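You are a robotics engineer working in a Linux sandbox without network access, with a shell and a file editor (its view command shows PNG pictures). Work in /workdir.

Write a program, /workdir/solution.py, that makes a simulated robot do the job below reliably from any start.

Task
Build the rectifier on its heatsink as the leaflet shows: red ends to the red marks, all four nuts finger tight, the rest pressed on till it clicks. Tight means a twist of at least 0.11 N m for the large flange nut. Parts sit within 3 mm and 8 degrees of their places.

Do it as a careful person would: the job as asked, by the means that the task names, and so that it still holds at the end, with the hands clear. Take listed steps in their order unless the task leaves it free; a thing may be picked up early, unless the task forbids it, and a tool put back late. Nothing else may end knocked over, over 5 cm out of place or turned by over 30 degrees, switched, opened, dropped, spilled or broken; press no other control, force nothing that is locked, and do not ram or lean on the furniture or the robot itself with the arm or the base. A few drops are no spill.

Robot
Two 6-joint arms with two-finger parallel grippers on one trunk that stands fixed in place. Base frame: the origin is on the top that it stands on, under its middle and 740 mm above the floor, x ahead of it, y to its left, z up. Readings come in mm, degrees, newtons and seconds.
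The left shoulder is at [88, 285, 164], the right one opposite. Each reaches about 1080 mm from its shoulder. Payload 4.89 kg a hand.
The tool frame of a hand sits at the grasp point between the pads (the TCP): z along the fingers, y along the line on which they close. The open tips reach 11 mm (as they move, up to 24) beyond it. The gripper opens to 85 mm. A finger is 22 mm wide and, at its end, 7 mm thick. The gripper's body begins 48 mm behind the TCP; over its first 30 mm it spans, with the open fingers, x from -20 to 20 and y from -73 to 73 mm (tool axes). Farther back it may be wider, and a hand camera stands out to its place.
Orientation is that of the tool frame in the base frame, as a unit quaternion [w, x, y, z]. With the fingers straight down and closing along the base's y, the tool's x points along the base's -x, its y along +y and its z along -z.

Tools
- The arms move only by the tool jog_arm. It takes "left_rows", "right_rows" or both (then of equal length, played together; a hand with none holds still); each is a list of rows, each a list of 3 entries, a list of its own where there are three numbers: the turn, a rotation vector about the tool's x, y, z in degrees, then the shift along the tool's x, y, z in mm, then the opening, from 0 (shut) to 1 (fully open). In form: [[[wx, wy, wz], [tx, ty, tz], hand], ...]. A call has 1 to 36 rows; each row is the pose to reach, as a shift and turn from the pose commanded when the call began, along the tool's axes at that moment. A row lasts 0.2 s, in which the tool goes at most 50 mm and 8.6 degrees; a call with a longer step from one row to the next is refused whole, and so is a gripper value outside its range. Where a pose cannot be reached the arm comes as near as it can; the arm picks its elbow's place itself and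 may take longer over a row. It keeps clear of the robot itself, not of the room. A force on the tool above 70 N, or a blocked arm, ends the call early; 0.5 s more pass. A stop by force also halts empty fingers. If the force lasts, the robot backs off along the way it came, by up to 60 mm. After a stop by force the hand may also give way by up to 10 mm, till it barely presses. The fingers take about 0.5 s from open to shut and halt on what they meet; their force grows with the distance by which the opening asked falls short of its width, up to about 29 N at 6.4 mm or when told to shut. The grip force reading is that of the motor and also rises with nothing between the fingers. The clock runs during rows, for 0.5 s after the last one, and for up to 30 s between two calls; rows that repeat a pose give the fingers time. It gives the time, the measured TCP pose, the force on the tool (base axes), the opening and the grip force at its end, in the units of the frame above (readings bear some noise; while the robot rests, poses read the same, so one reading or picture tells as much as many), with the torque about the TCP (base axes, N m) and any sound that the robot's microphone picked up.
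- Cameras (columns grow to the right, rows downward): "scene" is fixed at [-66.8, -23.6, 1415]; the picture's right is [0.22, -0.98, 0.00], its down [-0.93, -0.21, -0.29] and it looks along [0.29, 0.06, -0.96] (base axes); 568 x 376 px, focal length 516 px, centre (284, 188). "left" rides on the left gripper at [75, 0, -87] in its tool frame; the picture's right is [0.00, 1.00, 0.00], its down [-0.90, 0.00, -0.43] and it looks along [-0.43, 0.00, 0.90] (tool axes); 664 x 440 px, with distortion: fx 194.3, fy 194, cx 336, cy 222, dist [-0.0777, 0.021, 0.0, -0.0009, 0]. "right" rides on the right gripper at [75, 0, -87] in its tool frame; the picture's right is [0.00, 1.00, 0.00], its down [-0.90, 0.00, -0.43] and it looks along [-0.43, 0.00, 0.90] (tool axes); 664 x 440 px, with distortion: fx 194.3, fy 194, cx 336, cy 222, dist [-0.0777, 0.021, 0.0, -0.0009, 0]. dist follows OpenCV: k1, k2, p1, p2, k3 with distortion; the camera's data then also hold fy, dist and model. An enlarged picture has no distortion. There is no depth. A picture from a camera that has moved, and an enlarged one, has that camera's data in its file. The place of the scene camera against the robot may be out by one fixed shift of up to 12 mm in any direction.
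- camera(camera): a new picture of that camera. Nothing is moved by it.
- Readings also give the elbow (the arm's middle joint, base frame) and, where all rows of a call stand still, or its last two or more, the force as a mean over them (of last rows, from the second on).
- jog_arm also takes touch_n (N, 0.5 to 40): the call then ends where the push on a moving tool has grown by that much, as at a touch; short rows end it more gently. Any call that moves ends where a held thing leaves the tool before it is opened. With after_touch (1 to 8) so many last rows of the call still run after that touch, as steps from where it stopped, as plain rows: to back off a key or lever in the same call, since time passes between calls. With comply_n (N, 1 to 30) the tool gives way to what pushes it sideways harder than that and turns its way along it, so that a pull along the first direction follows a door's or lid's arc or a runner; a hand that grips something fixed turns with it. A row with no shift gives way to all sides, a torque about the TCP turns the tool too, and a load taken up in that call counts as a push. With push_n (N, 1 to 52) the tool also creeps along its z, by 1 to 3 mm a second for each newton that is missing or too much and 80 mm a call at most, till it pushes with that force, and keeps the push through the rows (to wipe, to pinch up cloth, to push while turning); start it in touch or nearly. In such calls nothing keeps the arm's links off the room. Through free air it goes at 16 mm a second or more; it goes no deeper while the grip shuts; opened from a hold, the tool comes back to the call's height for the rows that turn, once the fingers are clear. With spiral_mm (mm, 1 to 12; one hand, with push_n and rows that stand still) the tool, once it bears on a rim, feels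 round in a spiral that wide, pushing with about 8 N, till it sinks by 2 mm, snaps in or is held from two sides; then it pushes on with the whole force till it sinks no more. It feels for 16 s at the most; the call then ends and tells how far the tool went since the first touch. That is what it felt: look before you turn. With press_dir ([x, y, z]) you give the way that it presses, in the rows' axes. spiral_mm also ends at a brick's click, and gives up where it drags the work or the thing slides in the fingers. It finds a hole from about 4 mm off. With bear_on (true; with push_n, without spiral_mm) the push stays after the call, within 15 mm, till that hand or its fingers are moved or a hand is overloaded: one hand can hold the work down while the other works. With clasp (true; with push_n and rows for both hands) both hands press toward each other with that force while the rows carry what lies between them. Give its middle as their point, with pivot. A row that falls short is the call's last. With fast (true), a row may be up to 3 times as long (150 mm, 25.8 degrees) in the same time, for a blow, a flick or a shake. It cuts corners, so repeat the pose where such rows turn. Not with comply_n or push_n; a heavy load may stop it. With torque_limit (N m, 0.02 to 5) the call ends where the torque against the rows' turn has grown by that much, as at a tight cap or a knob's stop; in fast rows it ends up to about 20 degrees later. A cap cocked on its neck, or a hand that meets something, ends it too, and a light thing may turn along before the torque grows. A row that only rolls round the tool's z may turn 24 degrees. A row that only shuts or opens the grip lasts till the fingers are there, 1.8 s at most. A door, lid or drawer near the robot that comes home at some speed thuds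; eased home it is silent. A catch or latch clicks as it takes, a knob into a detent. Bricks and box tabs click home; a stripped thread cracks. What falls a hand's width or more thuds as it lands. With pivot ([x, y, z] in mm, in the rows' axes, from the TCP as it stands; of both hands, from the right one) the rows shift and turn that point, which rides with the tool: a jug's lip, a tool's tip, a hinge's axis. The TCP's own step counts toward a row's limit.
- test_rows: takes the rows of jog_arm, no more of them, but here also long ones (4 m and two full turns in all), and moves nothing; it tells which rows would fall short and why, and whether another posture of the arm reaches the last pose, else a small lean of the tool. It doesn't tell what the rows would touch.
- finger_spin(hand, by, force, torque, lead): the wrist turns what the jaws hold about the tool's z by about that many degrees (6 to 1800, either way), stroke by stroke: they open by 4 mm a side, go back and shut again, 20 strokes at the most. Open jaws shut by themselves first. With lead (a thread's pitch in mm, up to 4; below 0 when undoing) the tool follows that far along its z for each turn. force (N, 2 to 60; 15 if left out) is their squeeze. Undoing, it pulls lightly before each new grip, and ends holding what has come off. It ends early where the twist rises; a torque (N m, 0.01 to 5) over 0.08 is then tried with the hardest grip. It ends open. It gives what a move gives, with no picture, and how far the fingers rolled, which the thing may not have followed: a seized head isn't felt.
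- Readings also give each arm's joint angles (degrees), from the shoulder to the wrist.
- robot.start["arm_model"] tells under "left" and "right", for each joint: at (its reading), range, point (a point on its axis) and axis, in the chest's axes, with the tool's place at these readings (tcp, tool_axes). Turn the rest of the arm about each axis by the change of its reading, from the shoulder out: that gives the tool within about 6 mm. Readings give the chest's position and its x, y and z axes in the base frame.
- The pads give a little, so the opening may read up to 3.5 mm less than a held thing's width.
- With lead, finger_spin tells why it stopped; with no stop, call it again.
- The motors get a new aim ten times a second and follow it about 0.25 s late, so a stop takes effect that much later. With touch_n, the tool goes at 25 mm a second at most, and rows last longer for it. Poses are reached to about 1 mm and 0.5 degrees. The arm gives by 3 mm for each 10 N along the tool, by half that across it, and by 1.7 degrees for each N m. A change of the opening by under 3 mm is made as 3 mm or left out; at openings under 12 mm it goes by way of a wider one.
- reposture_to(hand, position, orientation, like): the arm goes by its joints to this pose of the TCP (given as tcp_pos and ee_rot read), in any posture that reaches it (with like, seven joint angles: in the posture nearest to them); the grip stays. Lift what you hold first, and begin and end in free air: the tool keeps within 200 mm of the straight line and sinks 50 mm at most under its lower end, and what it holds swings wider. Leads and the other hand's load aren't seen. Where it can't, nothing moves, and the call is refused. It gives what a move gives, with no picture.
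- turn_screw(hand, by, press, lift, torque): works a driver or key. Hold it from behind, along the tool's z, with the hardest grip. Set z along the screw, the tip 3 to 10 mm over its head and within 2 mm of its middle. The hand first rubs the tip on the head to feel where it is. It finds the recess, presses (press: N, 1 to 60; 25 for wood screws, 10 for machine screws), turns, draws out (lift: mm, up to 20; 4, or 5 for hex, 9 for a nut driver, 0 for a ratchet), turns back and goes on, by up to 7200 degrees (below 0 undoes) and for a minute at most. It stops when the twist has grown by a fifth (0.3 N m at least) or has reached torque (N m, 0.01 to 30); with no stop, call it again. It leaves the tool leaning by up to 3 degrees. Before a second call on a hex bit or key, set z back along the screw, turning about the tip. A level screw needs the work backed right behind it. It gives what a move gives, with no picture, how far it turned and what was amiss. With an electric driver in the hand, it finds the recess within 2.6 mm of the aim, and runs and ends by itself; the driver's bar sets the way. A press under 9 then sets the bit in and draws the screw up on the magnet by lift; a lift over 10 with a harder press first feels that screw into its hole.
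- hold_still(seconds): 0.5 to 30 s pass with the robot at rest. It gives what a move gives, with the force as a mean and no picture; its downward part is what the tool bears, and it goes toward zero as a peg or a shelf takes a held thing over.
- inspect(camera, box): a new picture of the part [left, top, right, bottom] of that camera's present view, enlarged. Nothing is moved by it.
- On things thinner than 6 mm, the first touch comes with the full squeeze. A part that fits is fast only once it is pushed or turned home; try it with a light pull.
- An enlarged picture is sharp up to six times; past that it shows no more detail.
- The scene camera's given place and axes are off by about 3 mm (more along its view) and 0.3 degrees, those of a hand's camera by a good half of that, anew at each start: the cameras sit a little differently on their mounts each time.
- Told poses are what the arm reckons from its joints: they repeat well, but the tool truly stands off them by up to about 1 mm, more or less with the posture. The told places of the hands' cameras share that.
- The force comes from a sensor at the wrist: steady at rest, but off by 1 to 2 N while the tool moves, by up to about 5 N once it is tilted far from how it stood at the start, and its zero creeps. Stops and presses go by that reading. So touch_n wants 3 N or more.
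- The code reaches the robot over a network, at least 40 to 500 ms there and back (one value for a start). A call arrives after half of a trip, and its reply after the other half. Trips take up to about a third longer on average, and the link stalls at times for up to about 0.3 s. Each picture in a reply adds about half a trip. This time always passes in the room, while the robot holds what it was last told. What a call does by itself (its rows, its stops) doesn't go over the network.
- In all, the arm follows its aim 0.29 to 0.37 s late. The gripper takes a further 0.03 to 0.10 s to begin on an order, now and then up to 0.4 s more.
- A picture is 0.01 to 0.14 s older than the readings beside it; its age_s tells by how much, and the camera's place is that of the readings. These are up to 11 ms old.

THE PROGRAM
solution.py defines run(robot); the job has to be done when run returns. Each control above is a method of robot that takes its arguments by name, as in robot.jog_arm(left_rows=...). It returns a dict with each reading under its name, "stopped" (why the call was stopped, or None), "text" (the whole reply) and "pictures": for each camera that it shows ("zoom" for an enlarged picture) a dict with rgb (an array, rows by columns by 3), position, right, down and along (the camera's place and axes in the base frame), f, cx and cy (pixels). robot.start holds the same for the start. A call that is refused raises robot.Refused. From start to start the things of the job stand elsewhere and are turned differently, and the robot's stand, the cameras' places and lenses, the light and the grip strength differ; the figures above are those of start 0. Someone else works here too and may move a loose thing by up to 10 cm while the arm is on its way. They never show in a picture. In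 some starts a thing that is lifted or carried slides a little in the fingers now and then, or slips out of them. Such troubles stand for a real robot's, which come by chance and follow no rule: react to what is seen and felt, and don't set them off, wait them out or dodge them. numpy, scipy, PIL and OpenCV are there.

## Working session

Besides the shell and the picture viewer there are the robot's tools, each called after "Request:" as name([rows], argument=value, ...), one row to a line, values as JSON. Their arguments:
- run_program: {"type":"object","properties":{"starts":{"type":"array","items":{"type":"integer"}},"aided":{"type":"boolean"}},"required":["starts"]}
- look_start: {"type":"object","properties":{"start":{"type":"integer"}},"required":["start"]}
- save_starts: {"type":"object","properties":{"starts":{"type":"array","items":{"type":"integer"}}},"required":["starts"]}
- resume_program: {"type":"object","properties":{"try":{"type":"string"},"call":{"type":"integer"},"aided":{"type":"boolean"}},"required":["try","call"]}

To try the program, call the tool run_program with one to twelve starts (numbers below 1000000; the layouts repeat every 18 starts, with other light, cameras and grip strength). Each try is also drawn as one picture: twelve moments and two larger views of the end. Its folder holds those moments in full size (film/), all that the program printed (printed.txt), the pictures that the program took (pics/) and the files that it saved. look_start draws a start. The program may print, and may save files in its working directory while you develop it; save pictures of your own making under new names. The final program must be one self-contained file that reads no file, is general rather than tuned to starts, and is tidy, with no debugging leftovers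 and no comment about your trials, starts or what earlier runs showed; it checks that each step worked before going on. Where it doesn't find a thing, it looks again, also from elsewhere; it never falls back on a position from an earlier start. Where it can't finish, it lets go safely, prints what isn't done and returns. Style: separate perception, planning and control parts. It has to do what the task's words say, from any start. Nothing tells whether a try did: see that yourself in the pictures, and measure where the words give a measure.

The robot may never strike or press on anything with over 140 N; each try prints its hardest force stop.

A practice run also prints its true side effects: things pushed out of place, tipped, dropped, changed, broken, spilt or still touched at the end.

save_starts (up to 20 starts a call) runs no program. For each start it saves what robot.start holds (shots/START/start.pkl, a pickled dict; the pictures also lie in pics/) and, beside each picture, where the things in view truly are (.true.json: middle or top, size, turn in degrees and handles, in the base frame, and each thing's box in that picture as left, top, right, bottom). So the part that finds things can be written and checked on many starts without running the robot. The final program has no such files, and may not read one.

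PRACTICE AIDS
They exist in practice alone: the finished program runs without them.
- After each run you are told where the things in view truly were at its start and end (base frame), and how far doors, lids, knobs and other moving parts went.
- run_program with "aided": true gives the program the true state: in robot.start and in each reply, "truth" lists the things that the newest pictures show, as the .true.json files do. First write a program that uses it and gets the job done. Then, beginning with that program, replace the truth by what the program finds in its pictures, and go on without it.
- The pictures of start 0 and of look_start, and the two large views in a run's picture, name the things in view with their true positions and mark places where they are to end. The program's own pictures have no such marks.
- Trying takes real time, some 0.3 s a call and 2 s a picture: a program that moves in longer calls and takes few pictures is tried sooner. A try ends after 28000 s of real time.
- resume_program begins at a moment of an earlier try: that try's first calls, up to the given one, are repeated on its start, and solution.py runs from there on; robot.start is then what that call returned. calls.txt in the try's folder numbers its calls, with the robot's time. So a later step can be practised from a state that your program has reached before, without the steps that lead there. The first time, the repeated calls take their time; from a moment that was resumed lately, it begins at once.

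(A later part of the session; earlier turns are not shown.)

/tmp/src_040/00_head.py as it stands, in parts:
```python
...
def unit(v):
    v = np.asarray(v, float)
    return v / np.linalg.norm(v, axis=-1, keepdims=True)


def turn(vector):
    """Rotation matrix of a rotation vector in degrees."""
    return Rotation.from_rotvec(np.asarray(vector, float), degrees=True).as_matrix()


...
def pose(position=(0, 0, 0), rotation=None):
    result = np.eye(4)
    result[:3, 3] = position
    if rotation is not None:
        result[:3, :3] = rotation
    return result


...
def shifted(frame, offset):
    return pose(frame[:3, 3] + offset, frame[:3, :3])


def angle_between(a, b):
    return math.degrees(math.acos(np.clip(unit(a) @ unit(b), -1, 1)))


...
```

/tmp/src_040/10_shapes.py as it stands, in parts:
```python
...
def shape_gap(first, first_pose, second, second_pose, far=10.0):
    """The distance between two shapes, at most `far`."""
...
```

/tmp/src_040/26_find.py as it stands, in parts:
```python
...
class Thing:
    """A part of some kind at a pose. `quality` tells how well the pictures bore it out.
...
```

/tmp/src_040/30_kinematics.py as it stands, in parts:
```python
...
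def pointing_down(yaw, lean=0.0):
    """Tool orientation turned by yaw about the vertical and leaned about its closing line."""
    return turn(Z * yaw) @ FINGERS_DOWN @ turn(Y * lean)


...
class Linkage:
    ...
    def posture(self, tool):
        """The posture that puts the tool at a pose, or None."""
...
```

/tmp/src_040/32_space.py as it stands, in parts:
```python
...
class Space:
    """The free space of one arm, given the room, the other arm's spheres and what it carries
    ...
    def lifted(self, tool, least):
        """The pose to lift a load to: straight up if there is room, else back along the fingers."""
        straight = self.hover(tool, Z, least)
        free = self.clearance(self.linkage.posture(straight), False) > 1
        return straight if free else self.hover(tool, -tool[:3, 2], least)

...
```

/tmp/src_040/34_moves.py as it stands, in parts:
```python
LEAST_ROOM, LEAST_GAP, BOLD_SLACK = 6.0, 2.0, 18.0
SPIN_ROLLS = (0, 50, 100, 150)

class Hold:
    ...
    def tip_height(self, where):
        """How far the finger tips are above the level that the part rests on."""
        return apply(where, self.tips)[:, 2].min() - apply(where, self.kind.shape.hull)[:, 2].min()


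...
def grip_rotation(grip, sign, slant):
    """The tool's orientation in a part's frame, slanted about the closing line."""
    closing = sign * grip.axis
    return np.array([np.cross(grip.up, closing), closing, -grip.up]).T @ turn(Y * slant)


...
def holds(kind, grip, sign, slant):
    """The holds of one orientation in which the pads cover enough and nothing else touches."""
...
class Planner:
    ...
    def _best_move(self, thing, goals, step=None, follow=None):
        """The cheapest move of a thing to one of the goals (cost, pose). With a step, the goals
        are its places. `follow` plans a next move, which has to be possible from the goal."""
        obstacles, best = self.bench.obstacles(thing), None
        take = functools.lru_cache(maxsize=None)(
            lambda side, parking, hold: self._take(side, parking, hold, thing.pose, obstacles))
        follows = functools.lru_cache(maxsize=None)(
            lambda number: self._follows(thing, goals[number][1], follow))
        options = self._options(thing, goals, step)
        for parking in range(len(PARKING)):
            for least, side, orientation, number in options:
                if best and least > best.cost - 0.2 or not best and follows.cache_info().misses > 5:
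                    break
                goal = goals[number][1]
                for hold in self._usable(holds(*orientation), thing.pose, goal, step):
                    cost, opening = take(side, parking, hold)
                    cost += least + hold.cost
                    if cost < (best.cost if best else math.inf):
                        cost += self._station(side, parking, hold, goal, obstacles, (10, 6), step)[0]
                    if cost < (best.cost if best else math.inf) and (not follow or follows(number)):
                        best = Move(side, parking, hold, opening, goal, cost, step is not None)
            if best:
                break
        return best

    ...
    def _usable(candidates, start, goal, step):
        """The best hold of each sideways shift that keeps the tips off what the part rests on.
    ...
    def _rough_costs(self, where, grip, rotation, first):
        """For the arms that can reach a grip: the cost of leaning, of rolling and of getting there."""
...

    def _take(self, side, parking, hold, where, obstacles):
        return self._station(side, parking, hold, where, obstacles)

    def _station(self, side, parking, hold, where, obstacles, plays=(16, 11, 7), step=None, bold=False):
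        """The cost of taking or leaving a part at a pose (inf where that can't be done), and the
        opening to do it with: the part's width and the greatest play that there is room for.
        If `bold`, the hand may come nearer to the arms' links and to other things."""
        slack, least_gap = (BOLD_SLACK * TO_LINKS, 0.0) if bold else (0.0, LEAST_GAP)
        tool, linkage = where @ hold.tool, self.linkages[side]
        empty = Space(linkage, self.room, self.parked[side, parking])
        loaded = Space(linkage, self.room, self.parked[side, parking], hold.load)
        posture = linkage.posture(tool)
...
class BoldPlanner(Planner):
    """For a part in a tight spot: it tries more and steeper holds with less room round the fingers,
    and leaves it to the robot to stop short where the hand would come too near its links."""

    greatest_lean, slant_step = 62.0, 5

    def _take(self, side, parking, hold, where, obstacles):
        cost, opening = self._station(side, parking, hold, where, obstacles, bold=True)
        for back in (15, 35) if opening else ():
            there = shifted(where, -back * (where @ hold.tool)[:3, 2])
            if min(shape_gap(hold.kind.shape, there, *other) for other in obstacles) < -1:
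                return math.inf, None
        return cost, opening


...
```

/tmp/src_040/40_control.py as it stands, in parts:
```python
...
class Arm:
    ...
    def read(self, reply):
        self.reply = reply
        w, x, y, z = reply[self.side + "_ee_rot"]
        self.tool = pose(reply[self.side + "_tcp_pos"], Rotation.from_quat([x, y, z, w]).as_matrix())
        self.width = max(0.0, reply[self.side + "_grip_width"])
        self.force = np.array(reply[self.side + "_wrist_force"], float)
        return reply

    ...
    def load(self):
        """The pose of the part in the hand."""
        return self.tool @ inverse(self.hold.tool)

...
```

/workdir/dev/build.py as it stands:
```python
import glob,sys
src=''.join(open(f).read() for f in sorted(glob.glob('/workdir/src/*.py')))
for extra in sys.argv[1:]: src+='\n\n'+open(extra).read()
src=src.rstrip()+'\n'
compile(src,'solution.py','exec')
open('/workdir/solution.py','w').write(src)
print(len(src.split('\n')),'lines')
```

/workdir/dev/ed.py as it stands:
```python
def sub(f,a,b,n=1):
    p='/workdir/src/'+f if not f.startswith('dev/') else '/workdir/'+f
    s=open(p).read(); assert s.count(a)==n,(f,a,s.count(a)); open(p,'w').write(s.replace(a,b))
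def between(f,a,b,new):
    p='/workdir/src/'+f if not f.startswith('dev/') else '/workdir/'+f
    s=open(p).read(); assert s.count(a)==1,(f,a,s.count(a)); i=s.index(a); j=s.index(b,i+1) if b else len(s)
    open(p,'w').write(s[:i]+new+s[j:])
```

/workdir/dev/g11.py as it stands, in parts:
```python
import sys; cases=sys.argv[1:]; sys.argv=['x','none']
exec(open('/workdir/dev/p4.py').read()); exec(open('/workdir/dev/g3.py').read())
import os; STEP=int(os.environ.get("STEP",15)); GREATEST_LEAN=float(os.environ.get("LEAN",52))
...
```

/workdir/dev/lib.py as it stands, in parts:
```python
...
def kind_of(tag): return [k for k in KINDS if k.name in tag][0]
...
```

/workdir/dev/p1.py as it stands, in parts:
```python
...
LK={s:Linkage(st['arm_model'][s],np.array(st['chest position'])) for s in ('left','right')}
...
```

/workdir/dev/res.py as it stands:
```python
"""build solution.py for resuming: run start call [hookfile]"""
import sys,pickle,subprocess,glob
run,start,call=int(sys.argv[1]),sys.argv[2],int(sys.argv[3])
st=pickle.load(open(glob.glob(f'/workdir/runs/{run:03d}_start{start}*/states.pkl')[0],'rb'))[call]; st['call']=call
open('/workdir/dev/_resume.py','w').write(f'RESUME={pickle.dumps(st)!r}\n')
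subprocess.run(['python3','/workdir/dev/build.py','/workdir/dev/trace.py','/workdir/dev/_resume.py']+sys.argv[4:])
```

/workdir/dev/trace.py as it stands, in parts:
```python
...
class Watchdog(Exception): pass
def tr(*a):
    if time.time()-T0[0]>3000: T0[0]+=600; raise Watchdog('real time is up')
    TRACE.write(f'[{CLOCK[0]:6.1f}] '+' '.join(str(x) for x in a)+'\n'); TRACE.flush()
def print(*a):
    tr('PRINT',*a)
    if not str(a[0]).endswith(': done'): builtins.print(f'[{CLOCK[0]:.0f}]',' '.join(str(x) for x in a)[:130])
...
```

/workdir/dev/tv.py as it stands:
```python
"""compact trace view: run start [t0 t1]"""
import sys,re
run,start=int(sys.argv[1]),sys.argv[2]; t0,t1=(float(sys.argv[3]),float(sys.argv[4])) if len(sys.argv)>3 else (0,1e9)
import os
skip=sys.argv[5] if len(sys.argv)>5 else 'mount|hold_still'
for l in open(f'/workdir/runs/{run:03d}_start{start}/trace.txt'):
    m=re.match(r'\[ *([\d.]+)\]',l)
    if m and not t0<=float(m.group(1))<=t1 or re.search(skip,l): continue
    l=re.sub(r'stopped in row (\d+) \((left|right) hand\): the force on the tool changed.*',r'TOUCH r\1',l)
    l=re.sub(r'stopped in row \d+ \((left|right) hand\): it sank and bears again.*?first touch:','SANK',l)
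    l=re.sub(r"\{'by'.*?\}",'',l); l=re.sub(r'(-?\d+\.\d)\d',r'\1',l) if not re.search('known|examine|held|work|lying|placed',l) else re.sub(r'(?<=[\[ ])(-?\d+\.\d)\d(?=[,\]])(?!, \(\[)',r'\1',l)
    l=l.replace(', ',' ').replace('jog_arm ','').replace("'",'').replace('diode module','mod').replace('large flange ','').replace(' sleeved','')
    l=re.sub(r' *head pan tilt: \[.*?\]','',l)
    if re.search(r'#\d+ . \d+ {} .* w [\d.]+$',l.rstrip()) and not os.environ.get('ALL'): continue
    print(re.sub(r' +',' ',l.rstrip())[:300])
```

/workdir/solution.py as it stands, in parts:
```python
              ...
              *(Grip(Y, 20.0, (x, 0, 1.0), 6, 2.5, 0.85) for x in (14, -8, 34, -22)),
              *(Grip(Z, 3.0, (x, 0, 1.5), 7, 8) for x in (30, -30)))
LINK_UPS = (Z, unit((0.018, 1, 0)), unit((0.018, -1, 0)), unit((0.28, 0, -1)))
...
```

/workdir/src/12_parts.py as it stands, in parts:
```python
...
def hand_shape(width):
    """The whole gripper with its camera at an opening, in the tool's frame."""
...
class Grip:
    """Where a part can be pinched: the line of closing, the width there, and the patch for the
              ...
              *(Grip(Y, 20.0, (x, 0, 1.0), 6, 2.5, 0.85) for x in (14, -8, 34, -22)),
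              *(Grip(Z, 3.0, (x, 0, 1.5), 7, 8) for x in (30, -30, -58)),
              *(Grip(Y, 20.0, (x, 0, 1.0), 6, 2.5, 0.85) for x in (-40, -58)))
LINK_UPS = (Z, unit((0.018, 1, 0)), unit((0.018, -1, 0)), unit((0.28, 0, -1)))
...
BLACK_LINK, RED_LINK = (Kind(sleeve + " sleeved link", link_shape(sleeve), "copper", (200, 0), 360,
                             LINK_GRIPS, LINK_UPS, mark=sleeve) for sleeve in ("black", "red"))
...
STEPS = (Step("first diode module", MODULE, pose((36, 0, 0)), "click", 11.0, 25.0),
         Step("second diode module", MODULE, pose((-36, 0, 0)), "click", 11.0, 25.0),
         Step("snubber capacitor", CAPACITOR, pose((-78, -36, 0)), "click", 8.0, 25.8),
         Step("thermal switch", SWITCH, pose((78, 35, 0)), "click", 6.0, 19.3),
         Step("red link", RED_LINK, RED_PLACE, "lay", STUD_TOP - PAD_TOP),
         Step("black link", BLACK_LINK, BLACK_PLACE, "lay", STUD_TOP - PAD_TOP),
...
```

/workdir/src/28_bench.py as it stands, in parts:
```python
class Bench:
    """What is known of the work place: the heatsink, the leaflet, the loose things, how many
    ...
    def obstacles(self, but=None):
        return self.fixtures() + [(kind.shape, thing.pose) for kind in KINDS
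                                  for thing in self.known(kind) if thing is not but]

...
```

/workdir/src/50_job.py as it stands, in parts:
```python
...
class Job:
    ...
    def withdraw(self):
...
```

```bash
cd /workdir && cat > /tmp/w.py <<'E'
exec(open('/workdir/dev/p4.py').read())
for s,k in ((3,RED_LINK),(13,BLACK_LINK)):
    st=pickle.load(open(f'/workdir/runs/041_start{s}/states.pkl','rb')); st=st[max(st)]
    b=Bench(st['H']); b.leaflet=st['leaflet']; b.done=st['done']; b.looks[:]=st['looks']; b.loose=[Thing(kind_of(k),*r) for k,*r in st['loose']]
    t=[t for t in b.loose if t.kind is k][0]; step=STEPS[b.done]
    def tryit():
        for PL in (Planner,BoldPlanner):
            P=PL(b,LK,'right',LK['right'].posture(pose((275,-60,390),pointing_down(0))))
            for pl in (P.direct,P.relay):
                m=pl(t,step)
                if m: return PL.__name__,m.side,t.kind.grips.index(m.hold.grip),round(m.cost,1),m.final,m.goal[2,:3]
    t0=time.time(); print(s,tryit(),time.time()-t0)
E
python3 /tmp/w.py > /tmp/w.out & sed -n 30,60p dev/p1.py | cut -c1-250; python3 dev/p1.py 2>&1 | cut -c1-260 | tail -40; wait; cat /tmp/w.out
```

```text
            if not known: out.append(step.name+' UNKNOWN'); break
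            thing=known[0]; m=P.direct(thing,step) or P.relay(thing,step); tag=''
            if m is None: thing,m=P.clear_away(thing); tag='CLEAR '
            if m is None: thing=known[0]; P=BoldPlanner(b,LK,active,posture); m=P.direct(thing,step) or P.relay(thing,step); tag='BOLD '
            if m is None: thing,m=P.clear_away(thing); tag='BOLDCLEAR '
            if m is None: out.append(f'{step.name} NO PLAN {known[0].middle.round()} {time.time()-t0:.0f}s'); b.loose.remove(known[0]); ok=False; break
            lk=LK[m.side]; e=Space(lk,P.room,P.parked[m.side,m.parking]); l=Space(lk,P.room,P.parked[m.side,m.parking],m.hold.load)
            G=thing.pose@m.hold.tool; E=m.goal@m.hold.tool
            start=posture if m.side==active else PARKING[0]; flags=''
            if m.side!=active and Space(LK[active],P.room,P.parked[active,0]).path(posture,PARKING[m.parking]) is None: flags+=' NOPARK'
            if e.path(start,lk.posture(e.hover(G,-G[:3,2],60))) is None: flags+=' NOPATH1'
            if m.hold.grip.width and l.path(lk.posture(l.lifted(G,40)),lk.posture(l.hover(E,Z,40))) is None: flags+=' NOPATH2'
            ok&=not flags
            active,posture=m.side,lk.posture(e.hover(E,-E[:3,2],60))
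            lean=angle_between(G[:3,2],-Z); dt=time.time()-t0; gi=step.kind.grips.index(m.hold.grip) if thing.kind is step.kind and m.hold.grip.width else 0
            out.append(f"{tag}{step.name.split()[-1][:3]}:{m.side[0]}{m.cost:.0f}"+(f'g{gi}' if gi and not step.kind.round else '')+(f'p{m.parking}' if m.parking else '')+(f'L{lean:.0f}' if lean>3 else '')+('' if m.final else f'>relay{thing.middle[:2
            b.loose.remove(thing)
            if m.final: break
            b.loose.append(Thing(thing.kind,m.goal,0.95))
        else: ok=False
        b.done+=1
    return ok,' '.join(out)
if __name__=='__main__':
    for n in [int(a) for a in sys.argv[1:]] or range(18):
        print(n,*simulate(layout(n)),flush=True)
0 True mod:r13g2L15>relay[186. 390.][315. 305.] mod:r1 mod:r1 cap:l2 swi:l0 lin:l2L5 lin:l1 1:l0 2:l0 3:l0 4:l0 boo:l1g1 sen:l1g1
1 True mod:r2 mod:r1 cap:l3 swi:l0 lin:l1 lin:l2 1:l1 2:l0 3:l1 4:l0 boo:l1 sen:l0
2 True mod:l2 mod:l2 cap:l1 swi:l0 lin:r2 lin:r1 1:r1 2:r2 3:r0 4:r3 boo:r0 sen:l3
3 True mod:r11g1L15>relay[112.  33.][274. 202.] mod:r1g1 mod:r2L4 cap:r1 swi:r0 lin:r0 lin:r1 1:r0 2:r0 3:r0 4:l2 boo:l1 sen:l2g1
4 True mod:r1 mod:r13g2L15>relay[189. 409.][338. -55.] mod:r1 cap:r1 swi:r0 lin:l2 lin:l0 1:l0 2:l0 3:l0 4:l0 boo:l0 sen:l1
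5 True mod:r1 mod:r4g1 cap:r1 swi:r0 lin:r1g1 lin:r10>relay[439. 287.][ 367. -165.] lin:l12L45 1:l1 2:l0 3:l7L15>relay[91. 67.][336. -96.] 3:l0 4:l0 boo:l1 sen:l1g1
6 True mod:r1g1 mod:r0 cap:r0 swi:r1 lin:r2 lin:r2 1:r1 2:r0 3:l2 4:l1 boo:l1 sen:l10L15>relay[ 190. -367.][ 318. -295.] sen:l0
7 True mod:r13g1L15>relay[198. 422.][ 357. -115.] mod:r1 mod:r1 cap:r1 swi:r8L15>relay[103. -45.][337.  45.] swi:r0 lin:r1 lin:r1 1:r1 2:l2 3:l0 4:r2 boo:r1 sen:r1
8 True mod:l3 mod:l2 cap:l1 swi:l0 lin:l0 lin:l2g1 1:l0 2:l7L15>relay[273. 515.][358.  22.] 2:l0 3:l0 4:l0 boo:l1 sen:r12g1L15>relay[129. 300.][338.  22.] sen:r1
9 True mod:l21g1L45>relay[125. 532.][346.  14.] mod:l1 mod:l2g1 cap:r2 swi:r0 lin:r8L15>relay[241. 461.][346.  74.] lin:r0 lin:l6 1:r2 2:r0 3:l10 4:l0 boo:l1 sen:r9L15>relay[ 98. 282.][346.  14.] sen:r0
10 True mod:l2 mod:l0 cap:l1 swi:l0 lin:r2 lin:r1 1:r0 2:r0 3:r0 4:r0 boo:l2 sen:l1
11 True mod:r0 mod:r1 cap:r0 swi:r0 lin:r2 lin:r1 1:r0 2:r0 3:r0 4:l2 boo:l1 sen:l3g1
12 True mod:r1 mod:l2 cap:l1 swi:l0 lin:l2L5 lin:r4L5 1:r1 2:r0 3:r0 nut 4 UNKNOWN boo:r0 sen:r0
13 True mod:r0 mod:r0 cap:r0 swi:r0 lin:r0 lin:r1 1:l2 2:l0 3:l0 4:l0 boo:l1 sen:l0
14 True mod:l2 mod:l1g1 cap:l1 swi:l0 lin:r3 lin:r1 1:r0 2:r0 3:r0 4:r0 boo:r1 sen:r0
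15 True mod:r6g3 mod:r6g1 cap:r1 swi:r0 lin:r3 lin:r2 1:l6 2:l9L15>relay[111. -17.][348.  14.](2s) 2:l0 3:l0 4:l0 boo:l0 sen:r4g1
16 True mod:r11g1L15>relay[187. 357.][395. -56.] mod:r1 mod:r2g1 cap:r1 swi:r0 lin:r15g6L15>relay[297. 298.][416. -76.](3s) lin:r1 lin:l4 1:l1 2:l0 3:l0 4:l0 boo:l7g1 sen:l1g1
17 True mod:r4g1 mod:r1 cap:r0 swi:r0 lin:r1 lin:l3 1:l0 2:l0 3:l0 4:l0 boo:l0 sen:l1
3 None 166.15977835655212
13 None 338.3107545375824
```

```bash
cd /workdir && cat > /tmp/w.py <<'E'
exec(open('/workdir/dev/p4.py').read())
for s,k in ((3,RED_LINK),(13,BLACK_LINK)):
    st=pickle.load(open(f'/workdir/runs/041_start{s}/states.pkl','rb')); st=st[max(st)]
    b=Bench(st['H']); b.leaflet=st['leaflet']; b.done=st['done']; b.looks[:]=st['looks']; b.loose=[Thing(kind_of(k),*r) for k,*r in st['loose']]
    t=[t for t in b.loose if t.kind is k][0]; step=STEPS[b.done]; obs=b.obstacles(t)
    print(s,'overlap',[round(shape_gap(k.shape,t.pose,*o),1) for o in obs[:7]])
    for gi,grip in enumerate(k.grips):
        best=(-99,); cnt=[0,0,0]
        for sign in (1,):
            for slant in range(-180,180,10):
                R=t.pose[:3,:3]@grip_rotation(grip,sign,slant)
                if -R[2,2]<math.cos(math.radians(62)) or abs(R[2,1])>0.72: continue
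                cnt[0]+=1
                for h in holds(k,grip,sign,slant):
                    cnt[1]+=1
                    if h.tip_height(t.pose)<1.8: continue
                    cnt[2]+=1
                    T=t.pose@h.tool; hand=hand_shape(round(grip.width+7)); gs=[shape_gap(hand,T,sh,p,7.0) for sh,p in obs]
                    best=max(best,(round(min(gs),1),slant,int(np.argmin(gs)),round(h.cost,2),round(angle_between(T[:3,2],-Z))))
        print('  ',gi,grip.axis,grip.middle,cnt,best)
E
python3 /tmp/w.py
```

```text
3 overlap [np.float64(-0.6), np.float64(0.2), 10.0, 10.0, np.float64(-0.1), 10.0, 10.0]
   0 [1. 0. 0.] [67.  0. 30.] [13, 89, 47] (np.float64(-6.7), -90, 0, np.float64(2.14), 50)
   1 [0. 1. 0.] [67.  0. 10.] [10, 367, 367] (np.float64(0.3), 130, 0, np.float64(3.02), 58)
   2 [0. 0. 1.] [0.  0.  1.5] [0, 0, 0] (-99,)
   3 [0. 1. 0.] [14.  0.  1.] [10, 57, 57] (np.float64(-8.7), 170, 1, np.float64(0.5), 40)
   4 [0. 1. 0.] [-8.  0.  1.] [10, 57, 57] (np.float64(-9.3), -150, 1, np.float64(0.74), 50)
   5 [0. 1. 0.] [34.  0.  1.] [10, 57, 57] (np.float64(-4.6), 160, 0, np.float64(0.74), 42)
   6 [0. 1. 0.] [-22.   0.   1.] [10, 57, 57] (np.float64(-8.1), -160, 0, np.float64(0.74), 45)
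   7 [0. 0. 1.] [30.   0.   1.5] [0, 0, 0] (-99,)
   8 [0. 0. 1.] [-30.    0.    1.5] [0, 0, 0] (-99,)
   9 [0. 0. 1.] [-58.    0.    1.5] [0, 0, 0] (-99,)
   10 [0. 1. 0.] [-40.   0.   1.] [10, 57, 57] (np.float64(-5.4), -170, 0, np.float64(0.93), 41)
   11 [0. 1. 0.] [-58.   0.   1.] [10, 57, 57] (np.float64(-5.5), -170, 0, np.float64(0.93), 41)
13 overlap [np.float64(-1.9), np.float64(1.4), 10.0, 10.0, np.float64(5.1), np.float64(-1.4), 10.0]
   0 [1. 0. 0.] [67.  0. 30.] [12, 8, 8] (np.float64(-1.2), 120, 0, np.float64(3.02), 62)
   1 [0. 1. 0.] [67.  0. 10.] [12, 406, 406] (np.float64(5.1), 130, 1, np.float64(3.02), 24)
   2 [0. 0. 1.] [0.  0.  1.5] [0, 0, 0] (-99,)
   3 [0. 1. 0.] [14.  0.  1.] [12, 59, 59] (np.float64(-1.9), -150, 5, np.float64(0.74), 56)
   4 [0. 1. 0.] [-8.  0.  1.] [12, 60, 60] (np.float64(-3.7), -150, 4, np.float64(0.74), 56)
   5 [0. 1. 0.] [34.  0.  1.] [12, 58, 58] (np.float64(-3.1), -160, 5, np.float64(0.74), 46)
   6 [0. 1. 0.] [-22.   0.   1.] [12, 60, 60] (np.float64(-3.6), 150, 4, np.float64(0.74), 5)
   7 [0. 0. 1.] [30.   0.   1.5] [0, 0, 0] (-99,)
   8 [0. 0. 1.] [-30.    0.    1.5] [0, 0, 0] (-99,)
   9 [0. 0. 1.] [-58.    0.    1.5] [0, 0, 0] (-99,)
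   10 [0. 1. 0.] [-40.   0.   1.] [12, 58, 57] (np.float64(-4.1), 170, 0, np.float64(0.93), 16)
   11 [0. 1. 0.] [-58.   0.   1.] [12, 51, 12] (np.float64(-2.4), 160, 0, np.float64(0.74), 6)
```

```bash
cd /workdir && python3 - <<'E'
exec(open('/workdir/dev/ed.py').read())
sub('12_parts.py','''              *(Grip(Z, 3.0, (x, 0, 1.5), 7, 8) for x in (30, -30, -58)),
              *(Grip(Y, 20.0, (x, 0, 1.0), 6, 2.5, 0.85) for x in (-40, -58)))''','''              *(Grip(Z, 3.0, (x, 0, 1.5), 7, 8) for x in (30, -30)))''')
sub('34_moves.py','''        take = functools.lru_cache(maxsize=None)(
''','''        candidates = functools.lru_cache(maxsize=None)(
            lambda orientation: self._candidates(orientation, thing.pose, obstacles))
        take = functools.lru_cache(maxsize=None)(
''')
sub('34_moves.py','self._usable(holds(*orientation), thing.pose, goal, step)','self._usable(candidates(orientation), thing.pose, goal, step)')
sub('34_moves.py','''    def _take(self, side, parking, hold, where, obstacles):
        return self._station(side, parking, hold, where, obstacles)
''','''    def _candidates(self, orientation, where, obstacles):
        return holds(*orientation)

    def _take(self, side, parking, hold, where, obstacles):
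        return self._station(side, parking, hold, where, obstacles)
''')
sub('34_moves.py','''    greatest_lean, slant_step = 62.0, 5

''','''    greatest_lean, slant_step = 62.0, 5

    def _candidates(self, orientation, where, obstacles):
        """Only the holds in which the fingers have room, so that shallow ones get their turn."""
        hand = hand_shape(round(orientation[1].width + PLAYS[-1]))
        return [hold for hold in holds(*orientation)
                if all(shape_gap(hand, where @ hold.tool, *other, 1.0) > 0 for other in obstacles)]

''')
sub('34_moves.py','plays=(16, 11, 7), step=None','plays=PLAYS, step=None')
sub('34_moves.py','SPIN_ROLLS = (0, 50, 100, 150)','PLAYS, SPIN_ROLLS = (16, 11, 7), (0, 50, 100, 150)')
E
cat > /tmp/w.py <<'E'
exec(open('/workdir/dev/p4.py').read())
for s,k in [((3,RED_LINK),(13,BLACK_LINK))[int(sys.argv[1])]]:
    st=pickle.load(open(f'/workdir/runs/041_start{s}/states.pkl','rb')); st=st[max(st)]
    b=Bench(st['H']); b.leaflet=st['leaflet']; b.done=st['done']; b.looks[:]=st['looks']; b.loose=[Thing(kind_of(k),*r) for k,*r in st['loose']]
    t=[t for t in b.loose if t.kind is k][0]; step=STEPS[b.done]
    def tryit():
        for PL in (Planner,BoldPlanner):
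            P=PL(b,LK,'right',LK['right'].posture(pose((275,-60,390),pointing_down(0))))
            for pl in (P.direct,P.relay):
                m=pl(t,step); print('  ',PL.__name__,round(time.time()-t0))
                if m: return PL.__name__,m.side,t.kind.grips.index(m.hold.grip),round(m.cost,1),m.final,m.goal[2,:3],round(m.hold.cost,2)
    t0=time.time(); print(s,tryit(),time.time()-t0)
E
python3 /tmp/w.py 0 > /tmp/w.out & python3 /tmp/w.py 1; wait; cat /tmp/w.out
```

```text
   Planner 0
   Planner 56
   BoldPlanner 56
   BoldPlanner 109
13 None 109.36196637153625
   Planner 0
   Planner 47
   BoldPlanner 47
   BoldPlanner 56
3 None 56.246970415115356
```

```bash
cd /workdir && cat > /tmp/w.py <<'E'
exec(open('/workdir/dev/p4.py').read())
for s,k in [((3,RED_LINK),(13,BLACK_LINK))[int(sys.argv[1])]]:
    st=pickle.load(open(f'/workdir/runs/041_start{s}/states.pkl','rb')); st=st[max(st)]
    b=Bench(st['H']); b.leaflet=st['leaflet']; b.done=st['done']; b.looks[:]=st['looks']; b.loose=[Thing(kind_of(k),*r) for k,*r in st['loose']]
    t=[t for t in b.loose if t.kind is k][0]; step=STEPS[b.done]; obs=b.obstacles(t)
    P=BoldPlanner(b,LK,'right',LK['right'].posture(pose((275,-60,390),pointing_down(0))))
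    grip=k.grips[1]
    for slant in range(-180,180,5):
        R=grip_rotation(grip,1,slant); sides=P._rough_costs(t.pose,grip,R,True)
        if not sides: continue
        c=P._candidates((k,grip,1,slant),t.pose,obs)
        for h in P._usable(c,t.pose,t.pose,None)[:2]:
            T=t.pose@h.tool
            print(s,slant,len(c),round(h.cost,2),[(sd,round(P._station(sd,0,h,t.pose,obs,bold=True)[0],1),round(P._take(sd,0,h,t.pose,obs)[0],1)) for sd in sides],[round(min(shape_gap(k.shape,shifted(t.pose,-bk*T[:3,2]),*o) for o in obs),1) for bk in (0,15,35)],[round(min(shape_gap(k.shape,shifted(t.pose,bk*Z),*o) for o in obs),1) for bk in (15,35)])
E
python3 /tmp/w.py 0 | sed 's/np.float64//g' > /tmp/w.out & python3 /tmp/w.py 1| sed 's/np.float64//g' | head -30; wait; cat /tmp/w.out
```

```text
13 -180 6 1.8 [('left', (4.3), inf), ('right', (4.3), inf)] [(-1.9), (-1.3), (0.9)] [(-1.7), (0.2)]
13 -175 6 1.73 [('left', (4.6), inf), ('right', (4.6), inf)] [(-1.9), (-1.5), (1.1)] [(-1.7), (0.2)]
13 -170 7 1.73 [('left', (7.4), inf), ('right', (7.4), inf)] [(-1.9), (-1.3), (1.0)] [(-1.7), (0.2)]
13 95 9 1.16 [('left', inf, inf), ('right', inf, inf)] [(-1.9), (-1.4), (-1.4)] [(-1.7), (0.2)]
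13 95 9 1.42 [('left', inf, inf), ('right', inf, inf)] [(-1.9), (-1.4), (-1.4)] [(-1.7), (0.2)]
13 100 11 0.92 [('left', inf, inf), ('right', inf, inf)] [(-1.9), (-1.4), (-1.3)] [(-1.7), (0.2)]
13 100 11 1.17 [('left', inf, inf), ('right', inf, inf)] [(-1.9), (-1.4), (-1.3)] [(-1.7), (0.2)]
13 105 14 0.73 [('left', (11.7), inf), ('right', (11.7), inf)] [(-1.9), (-1.5), (-1.7)] [(-1.7), (0.2)]
13 105 14 1.42 [('left', (8.7), inf), ('right', (8.7), inf)] [(-1.9), (-1.5), (-1.7)] [(-1.7), (0.2)]
13 110 16 0.61 [('left', (10.2), inf), ('right', (10.2), inf)] [(-1.9), (-1.4), (-1.5)] [(-1.7), (0.2)]
13 110 16 1.3 [('left', (7.0), inf), ('right', (7.0), inf)] [(-1.9), (-1.4), (-1.5)] [(-1.7), (0.2)]
13 115 18 0.55 [('left', (8.1), inf), ('right', (8.1), inf)] [(-1.9), (-1.4), (-1.4)] [(-1.7), (0.2)]
13 115 18 1.23 [('left', (5.2), inf), ('right', (5.2), inf)] [(-1.9), (-1.4), (-1.4)] [(-1.7), (0.2)]
13 120 18 0.49 [('left', (6.6), inf), ('right', (6.6), inf)] [(-1.9), (-1.6), (-1.4)] [(-1.7), (0.2)]
13 120 18 1.17 [('left', (4.8), inf), ('right', (4.8), inf)] [(-1.9), (-1.6), (-1.4)] [(-1.7), (0.2)]
13 125 19 0.43 [('left', (5.7), inf), ('right', (5.7), inf)] [(-1.9), (-1.5), (-0.9)] [(-1.7), (0.2)]
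13 125 19 1.05 [('left', (4.9), inf), ('right', (4.9), inf)] [(-1.9), (-1.5), (-0.9)] [(-1.7), (0.2)]
13 130 20 0.73 [('left', (4.4), inf), ('right', (4.4), inf)] [(-1.9), (-1.5), (0.8)] [(-1.7), (0.2)]
13 130 20 1.3 [('left', (4.4), inf), ('right', (4.4), inf)] [(-1.9), (-1.5), (0.8)] [(-1.7), (0.2)]
13 135 17 1.22 [('left', (3.9), inf), ('right', (3.9), inf)] [(-1.9), (-1.6), (0.7)] [(-1.7), (0.2)]
13 135 17 1.36 [('left', (5.1), inf), ('right', (5.1), inf)] [(-1.9), (-1.6), (0.7)] [(-1.7), (0.2)]
13 140 16 1.16 [('left', (4.8), inf), ('right', (4.8), inf)] [(-1.9), (-1.4), (0.7)] [(-1.7), (0.2)]
13 140 16 1.66 [('left', (4.8), inf), ('right', (4.8), inf)] [(-1.9), (-1.4), (0.7)] [(-1.7), (0.2)]
13 145 18 1.47 [('left', (4.1), inf), ('right', (4.1), inf)] [(-1.9), (-1.4), (1.0)] [(-1.7), (0.2)]
13 145 18 1.66 [('left', (4.9), inf), ('right', (4.9), inf)] [(-1.9), (-1.4), (1.0)] [(-1.7), (0.2)]
13 150 18 1.47 [('left', (5.0), inf), ('right', (5.0), inf)] [(-1.9), (-1.5), (0.8)] [(-1.7), (0.2)]
13 150 18 1.6 [('left', (5.5), inf), ('right', (5.5), inf)] [(-1.9), (-1.5), (0.8)] [(-1.7), (0.2)]
13 155 18 0.74 [('left', (6.0), inf), ('right', (6.0), inf)] [(-1.9), (-1.5), (0.8)] [(-1.7), (0.2)]
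13 155 18 1.84 [('left', (4.3), inf), ('right', (4.3), inf)] [(-1.9), (-1.5), (0.8)] [(-1.7), (0.2)]
13 160 15 0.81 [('left', (5.8), inf), ('right', (5.8), inf)] [(-1.9), (-1.3), (1.1)] [(-1.7), (0.2)]
3 130 2 2.64 [('right', inf, inf)] [(-0.6), (-5.4), (-4.5)] [(0.2), 10.0]
3 130 2 3.02 [('right', inf, inf)] [(-0.6), (-5.4), (-4.5)] [(0.2), 10.0]
3 135 1 3.08 [('left', inf, inf), ('right', inf, inf)] [(-0.6), (-5.8), (-3.4)] [(0.2), 10.0]
3 145 2 2.64 [('left', (7.4), inf), ('right', (7.4), inf)] [(-0.6), (-6.8), (-2.8)] [(0.2), 10.0]
3 145 2 3.14 [('left', (5.8), inf), ('right', (5.8), inf)] [(-0.6), (-6.8), (-2.8)] [(0.2), 10.0]
3 150 1 3.08 [('left', (6.7), inf), ('right', (6.7), inf)] [(-0.6), (-7.0), (-3.6)] [(0.2), 10.0]
3 155 1 3.02 [('left', (7.4), inf), ('right', (7.4), inf)] [(-0.6), (-7.5), (-3.0)] [(0.2), 10.0]
```

```bash
cd /workdir && python3 - <<'E'
exec(open('/workdir/dev/ed.py').read())
between('34_moves.py','''        for back in (15, 35) if opening else ():''','''

def other_side''','''        if opening:
            tool = where @ hold.tool
            loaded = Space(self.linkages[side], self.room, self.parked[side, parking], hold.load)
            way = unit((loaded.lifted(tool, 40) - tool)[:3, 3])
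            lying, *lifted = (min(shape_gap(hold.kind.shape, shifted(where, way * length), *other)
                                  for other in obstacles) for length in (0, 15, 35))
            if min(lifted) < min(lying, 0) - 1:
                return math.inf, None
        return cost, opening
''')
E
sed -n '/^class BoldPlanner/,/^def other_side/p' src/34_moves.py
cat > /tmp/w.py <<'E'
exec(open('/workdir/dev/p4.py').read())
for s,k in [((3,RED_LINK),(13,BLACK_LINK))[int(sys.argv[1])]]:
    st=pickle.load(open(f'/workdir/runs/041_start{s}/states.pkl','rb')); print(max(st)); st=st[max(st)]
    b=Bench(st['H']); b.leaflet=st['leaflet']; b.done=st['done']; b.looks[:]=st['looks']; b.loose=[Thing(kind_of(k),*r) for k,*r in st['loose']]
    t=[t for t in b.loose if t.kind is k][0]; step=STEPS[b.done]
    def tryit():
        for PL in (BoldPlanner,):
            P=PL(b,LK,'right',LK['right'].posture(pose((275,-60,390),pointing_down(0))))
            for pl in (P.direct,P.relay):
                m=pl(t,step); print('  ',PL.__name__,round(time.time()-t0))
                if m: return PL.__name__,m.side,t.kind.grips.index(m.hold.grip),round(m.cost,1),m.final,m.goal[2,:3],round(m.hold.cost,2)
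    t0=time.time(); print(s,tryit(),time.time()-t0)
E
python3 /tmp/w.py 0 > /tmp/w.out & python3 /tmp/w.py 1; wait; cat /tmp/w.out; cat dev/g3.py | cut -c1-200 | head -30
```

```text
class BoldPlanner(Planner):
    """For a part in a tight spot: it tries more and steeper holds with less room round the fingers,
    and leaves it to the robot to stop short where the hand would come too near its links."""

    greatest_lean, slant_step = 62.0, 5

    def _candidates(self, orientation, where, obstacles):
        """Only the holds in which the fingers have room, so that shallow ones get their turn."""
        hand = hand_shape(round(orientation[1].width + PLAYS[-1]))
        return [hold for hold in holds(*orientation)
                if all(shape_gap(hand, where @ hold.tool, *other, 1.0) > 0 for other in obstacles)]

    def _take(self, side, parking, hold, where, obstacles):
        cost, opening = self._station(side, parking, hold, where, obstacles, bold=True)
        if opening:
            tool = where @ hold.tool
            loaded = Space(self.linkages[side], self.room, self.parked[side, parking], hold.load)
            way = unit((loaded.lifted(tool, 40) - tool)[:3, 3])
            lying, *lifted = (min(shape_gap(hold.kind.shape, shifted(where, way * length), *other)
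                                  for other in obstacles) for length in (0, 15, 35))
            if min(lifted) < min(lying, 0) - 1:
                return math.inf, None
        return cost, opening


def other_side(side):
304
   BoldPlanner 0
   BoldPlanner 9
13 ('BoldPlanner', 'right', 1, np.float64(16.6), False, array([ 0.34,  0.65, -0.68]), np.float64(1.86)) 8.89811658859253
197
   BoldPlanner 0
   BoldPlanner 5
3 ('BoldPlanner', 'right', 1, np.float64(26.7), False, array([ 0.04,  0.66, -0.75]), np.float64(3.02)) 5.275731086730957
"""made-up layouts: usage seed count"""
__name__='x'; exec(open('/workdir/dev/p1.py').read())
BASES=np.array([LK[s].base[:2] for s in LK])
def gaps_of(b,t):
    pts=apply(t.pose,t.kind.shape.points)[:,:2]
    o=min(shape_gap(t.kind.shape,t.pose,k.shape,u.pose,80) for k in KINDS for u in b.known(k) if u is not t)
    f=[shape_gap(t.kind.shape,t.pose,s,p,80) for s,p in b.fixtures()]
    return np.array([o,*f,cdist(pts,BASES).min(),np.linalg.norm(pts,axis=1).min(),(pts[:,0]-b.heatsink[0,3]).min()+300,(b.heatsink[0,3]+300-pts[:,0]).min()])
def made_up(seed):
    rng=np.random.default_rng(seed); b=layout(seed%18)
    b.loose=[t for k in KINDS for t in b.known(k)]
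    for t in b.loose:
        if t.kind is LINK_REST: continue
        old=t.pose
        for k in range(200):
            t.pose=resting(t.kind,Z,rng.uniform(0,360),np.r_[apply(old,t.kind.shape.middle)[:2]+rng.uniform(-60,60,2),0])
            if (gaps_of(b,t)>LIM).all(): break
        else: t.pose=old
    return b
LIM=np.array([4,8,16,85,85,15,42])
if sys.argv[1]=='stats':
    G=[]
    for n in range(18):
        b=layout(n)
        for k in KINDS:
            for t in b.known(k):
                if k is not LINK_REST: G.append(gaps_of(b,t))
    print(np.sort(G,0)[:14].round())
elif sys.argv[1]!='none':
    for seed in (map(int,sys.argv[1].split(',')) if ',' in sys.argv[1] else range(int(sys.argv[1]),int(sys.argv[1])+int(sys.argv[2]))):
```

```bash
cd /workdir && cat > dev/h_links.py <<'E'
ATTEMPTS=16
def HOOK(job):
    attempt=job.attempt
    def att(step):
        if step.name=='nut 2': raise Watchdog('nut 1 done')
        return attempt(step)
    job.attempt=att
    try: job.run()
    except Watchdog as w:
        builtins.print('END',w); tr('END',w); job.withdraw()
E
python3 dev/res.py 41 13 304 dev/h_links.py; (nohup python3 dev/g3.py 0 200 > /tmp/g3.out 2>&1 &) ; tail -3 dev/g3.py | cut -c1-200
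```

```text
2950 lines
elif sys.argv[1]!='none':
    for seed in (map(int,sys.argv[1].split(',')) if ',' in sys.argv[1] else range(int(sys.argv[1]),int(sys.argv[1])+int(sys.argv[2]))):
        t0=time.time(); ok,s=simulate(made_up(seed)); print(seed,seed%18,ok,f'{time.time()-t0:.0f}s',s if not ok or 'relay' in s else '',flush=True)
```

Request:
resume_program(try="041_start13", call=304)

```text
start 13: the program ran to its end; ended at 1223 s after 166 calls; force stops 0; side effects: none; picture: runs/042_start13/film.png
truly, at the start (base frame, mm): red sleeved link middle [334.0, 334.0, 21.0], turned -17.0 degrees; black sleeved link middle [448.0, 23.0, 21.0], turned -86.0 degrees; large flange nut middle [242.0, -364.0, 6.0], turned -98.0 degrees; large flange nut middle [400.0, 9.0, 6.0], turned 9.0 degrees; large flange nut middle [439.0, -215.0, 6.0], turned 118.0 degrees; terminal boot middle [275.0, -201.0, 14.0], turned -137.0 degrees; current sensor middle [411.0, -301.0, 9.0], turned 90.0 degrees; thermal switch middle [434.0, -135.0, 10.0], turned -130.0 degrees; snubber capacitor middle [367.0, -173.0, 13.0], turned -3.0 degrees; leaflet middle [579.0, -25.0, 133.0], turned -90.0 degrees; link rest middle [360.0, 210.0, 7.0], turned -90.0 degrees; finned heatsink middle [265.0, -25.0, 33.0], turned -90.0 degrees
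truly, at the end (base frame, mm): red sleeved link middle [245.0, -43.0, 93.0], turned -90.0 degrees; black sleeved link middle [285.0, -6.0, 93.0], turned 90.0 degrees; diode module middle [265.0, -60.0, 64.0], turned -90.0 degrees; large flange nut middle [242.0, -364.0, 6.0], turned -98.0 degrees; large flange nut middle [245.0, -60.0, 81.0], turned -56.0 degrees; diode module middle [265.0, 12.0, 64.0], turned -90.0 degrees; large flange nut middle [400.0, 9.0, 6.0], turned 9.0 degrees; large flange nut middle [439.0, -215.0, 6.0], turned 118.0 degrees; terminal boot middle [325.0, -284.0, 14.0], turned -180.0 degrees; current sensor middle [411.0, -301.0, 9.0], turned 90.0 degrees; thermal switch middle [300.0, -102.0, 56.0], turned -130.0 degrees; snubber capacitor middle [229.0, 54.0, 59.0], turned 91.0 degrees
[0] bold black sleeved link [ 266. -104.] right 17
[738] bold black sleeved link [ 266. -104.] right 16
[946] black link: the red link has got out of its place
END nut 1 done
```

```bash
cd /workdir && python3 dev/tv.py 42 13 | grep -E "move|PRINT|held|SEARCH" | cut -c1-170 | head -40; python3 dev/res.py 41 3 197 dev/h_links.py
```

```text
[ 0.0] move black link black link [265.6 -104.4 42.3] right park 0 grip 1 open 40 cost 16.7 lean 2 [239.6 -219.1 31.0]
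[ 737.5] move black link black link [265.6 -104.4 42.3] right park 0 grip 1 open 40 cost 16.3 lean 2 [239.6 -219.1 31.0]
[ 775.9] held 1 0.49 ([87.4 -0.1 40.2] [-0.4 75.0 -0.2])
[ 808.5] SEARCH [7 8] black link [264.6 -24.1 57.2] None
[ 833.8] move black link black link [227.9 -218.4 2.4] left park 0 grip 1 open 40 cost 11.9 lean 1 [189.2 -250.1 22.4]
[ 869.1] SEARCH [26 27] black link [227.9 -218.4 2.4] ([228.2 -218.8 2.2] up [0.2 0.0 -0.9])
[ 869.1] move black link black link [228.2 -218.8 2.2] left park 0 grip 1 open 40 cost 10.5 lean 1 [189.2 -250.1 22.6]
[ 901.0] move black link black link [228.2 -218.8 2.2] left park 0 grip 1 open 40 cost 9.9 lean 1 [189.2 -250.1 22.6]
[ 910.0] held 29 0.91 ([0.5 0.0 -0.3] [0.0 0.1 -0.1])
[ 924.7] move black link black link [206.5 -226.5 21.1] left park 0 grip 0 open 19 cost 1.1 lean 0 final
[ 932.0] move black link black link [205.8 -227.2 21.0] left park 0 grip 0 open 19 cost 0.3 lean 0 final
[ 941.2] held 37 0.87 ([0.0 0.0 0.5] [-0.2 0.1 -0.1])
[ 946.5] held 39 0.92 ([-0.0 -0.0 0.0] [-0.0 0.0 -0.0])
[ 946.5] PRINT black link: the red link has got out of its place
[ 946.5] held 40 0.87 ([-0.0 0.1 0.0] [0.1 0.0 0.0])
[ 974.1] SEARCH [48 49] red link [264.6 -24.1 57.4] ([245.9 -46.1 96.8] up [-0.1 -0.0 0.9])
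[ 974.1] move red link red link [245.9 -46.1 96.8] left park 0 grip 0 open 19 cost 1.9 lean 8 final
[ 993.5] move red link red link [245.9 -46.1 96.8] left park 0 grip 0 open 19 cost 1.4 lean 8 final
[1001.4] held 51 0.92 ([-0.3 0.0 0.6] [0.6 -0.1 0.1])
[1003.2] held 53 0.93 ([0.0 0.0 -0.0] [-0.0 -0.0 0.0])
[1005.6] held 54 0.9 ([0.0 0.0 -0.0] [-0.0 -0.1 -0.0])
[1013.1] PRINT red link: done
[1013.1] move black link black link [344.0 356.0 21.4] left park 0 grip 0 open 19 cost 0.7 lean 0 final
[1018.8] move black link black link [343.8 356.1 21.0] left park 0 grip 0 open 19 cost 0.2 lean 0 final
[1028.9] held 58 0.93 ([-0.2 -0.0 0.3] [-0.3 0.0 -0.1])
[1033.3] held 60 0.92 ([-0.0 -0.0 0.0] [-0.0 -0.0 -0.0])
[1036.0] held 61 0.9 ([-0.0 0.0 0.0] [0.0 -0.0 0.0])
[1043.5] PRINT black link: done
[1043.5] move nut 1 nut [27.5 -223.4 5.4] left park 0 grip 1 open 31 cost 0.1 lean 0 final
[1049.0] move nut 1 nut [26.7 -223.6 5.4] left park 0 grip 1 open 31 cost 0.1 lean 0 final
[1057.4] held 65 0.89 ([0.0 -0.0 0.0] [0.0 -0.1 -0.0])
[1060.9] held 67 0.93 ([-0.1 0.0 0.2] [0.0 -0.0 -0.0])
[1063.8] held 68 0.91 ([-0.0 0.0 0.0] [0.0 0.0 0.0])
[1219.1] PRINT nut 1: done
2950 lines
```

Request:
resume_program(try="041_start3", call=197)

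```text
start 3: the program ran to its end; ended at 666 s after 96 calls; force stops 0; side effects: none; picture: runs/043_start3/film.png
truly, at the start (base frame, mm): red sleeved link middle [155.0, 137.0, 21.0], turned -1.0 degrees; black sleeved link middle [449.0, 289.0, 21.0], turned -167.0 degrees; diode module middle [113.0, 36.0, 18.0], turned 6.0 degrees; large flange nut middle [288.0, -310.0, 6.0], turned -113.0 degrees; large flange nut middle [497.0, -157.0, 6.0], turned -21.0 degrees; diode module middle [111.0, 236.0, 18.0], turned -175.0 degrees; large flange nut middle [359.0, -245.0, 6.0], turned 110.0 degrees; large flange nut middle [477.0, -80.0, 6.0], turned 178.0 degrees; terminal boot middle [390.0, -291.0, 14.0], turned -167.0 degrees; current sensor middle [435.0, -127.0, 9.0], turned 74.0 degrees; thermal switch middle [431.0, -185.0, 10.0], turned -158.0 degrees; snubber capacitor middle [197.0, -105.0, 13.0], turned -57.0 degrees; leaflet middle [629.0, -75.0, 133.0], turned -90.0 degrees; link rest middle [410.0, 160.0, 7.0], turned -90.0 degrees; vent grille middle [415.0, -700.0, 8.0], turned -87.0 degrees; amp meter middle [330.0, -650.0, 12.0], turned -96.0 degrees
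truly, at the end (base frame, mm): red sleeved link middle [294.0, -94.0, 93.0], turned -90.0 degrees; black sleeved link middle [334.0, -57.0, 93.0], turned 90.0 degrees; diode module middle [315.0, -39.0, 64.0], turned -90.0 degrees; large flange nut middle [288.0, -310.0, 6.0], turned -113.0 degrees; large flange nut middle [295.0, -112.0, 81.0], turned 153.0 degrees; diode module middle [315.0, -111.0, 64.0], turned -90.0 degrees; large flange nut middle [359.0, -245.0, 6.0], turned 110.0 degrees; large flange nut middle [477.0, -80.0, 6.0], turned 178.0 degrees; terminal boot middle [390.0, -291.0, 14.0], turned -167.0 degrees; current sensor middle [315.0, 84.0, 9.0], turned 135.0 degrees; thermal switch middle [350.0, -153.0, 56.0], turned -126.0 degrees; snubber capacitor middle [278.0, 3.0, 59.0], turned -90.0 degrees
[0] bold red sleeved link [ 321. -157.] right 27
[377] bold red sleeved link [ 321. -157.] right 27
[434] red link: the red sleeved link has moved
END nut 1 done
```

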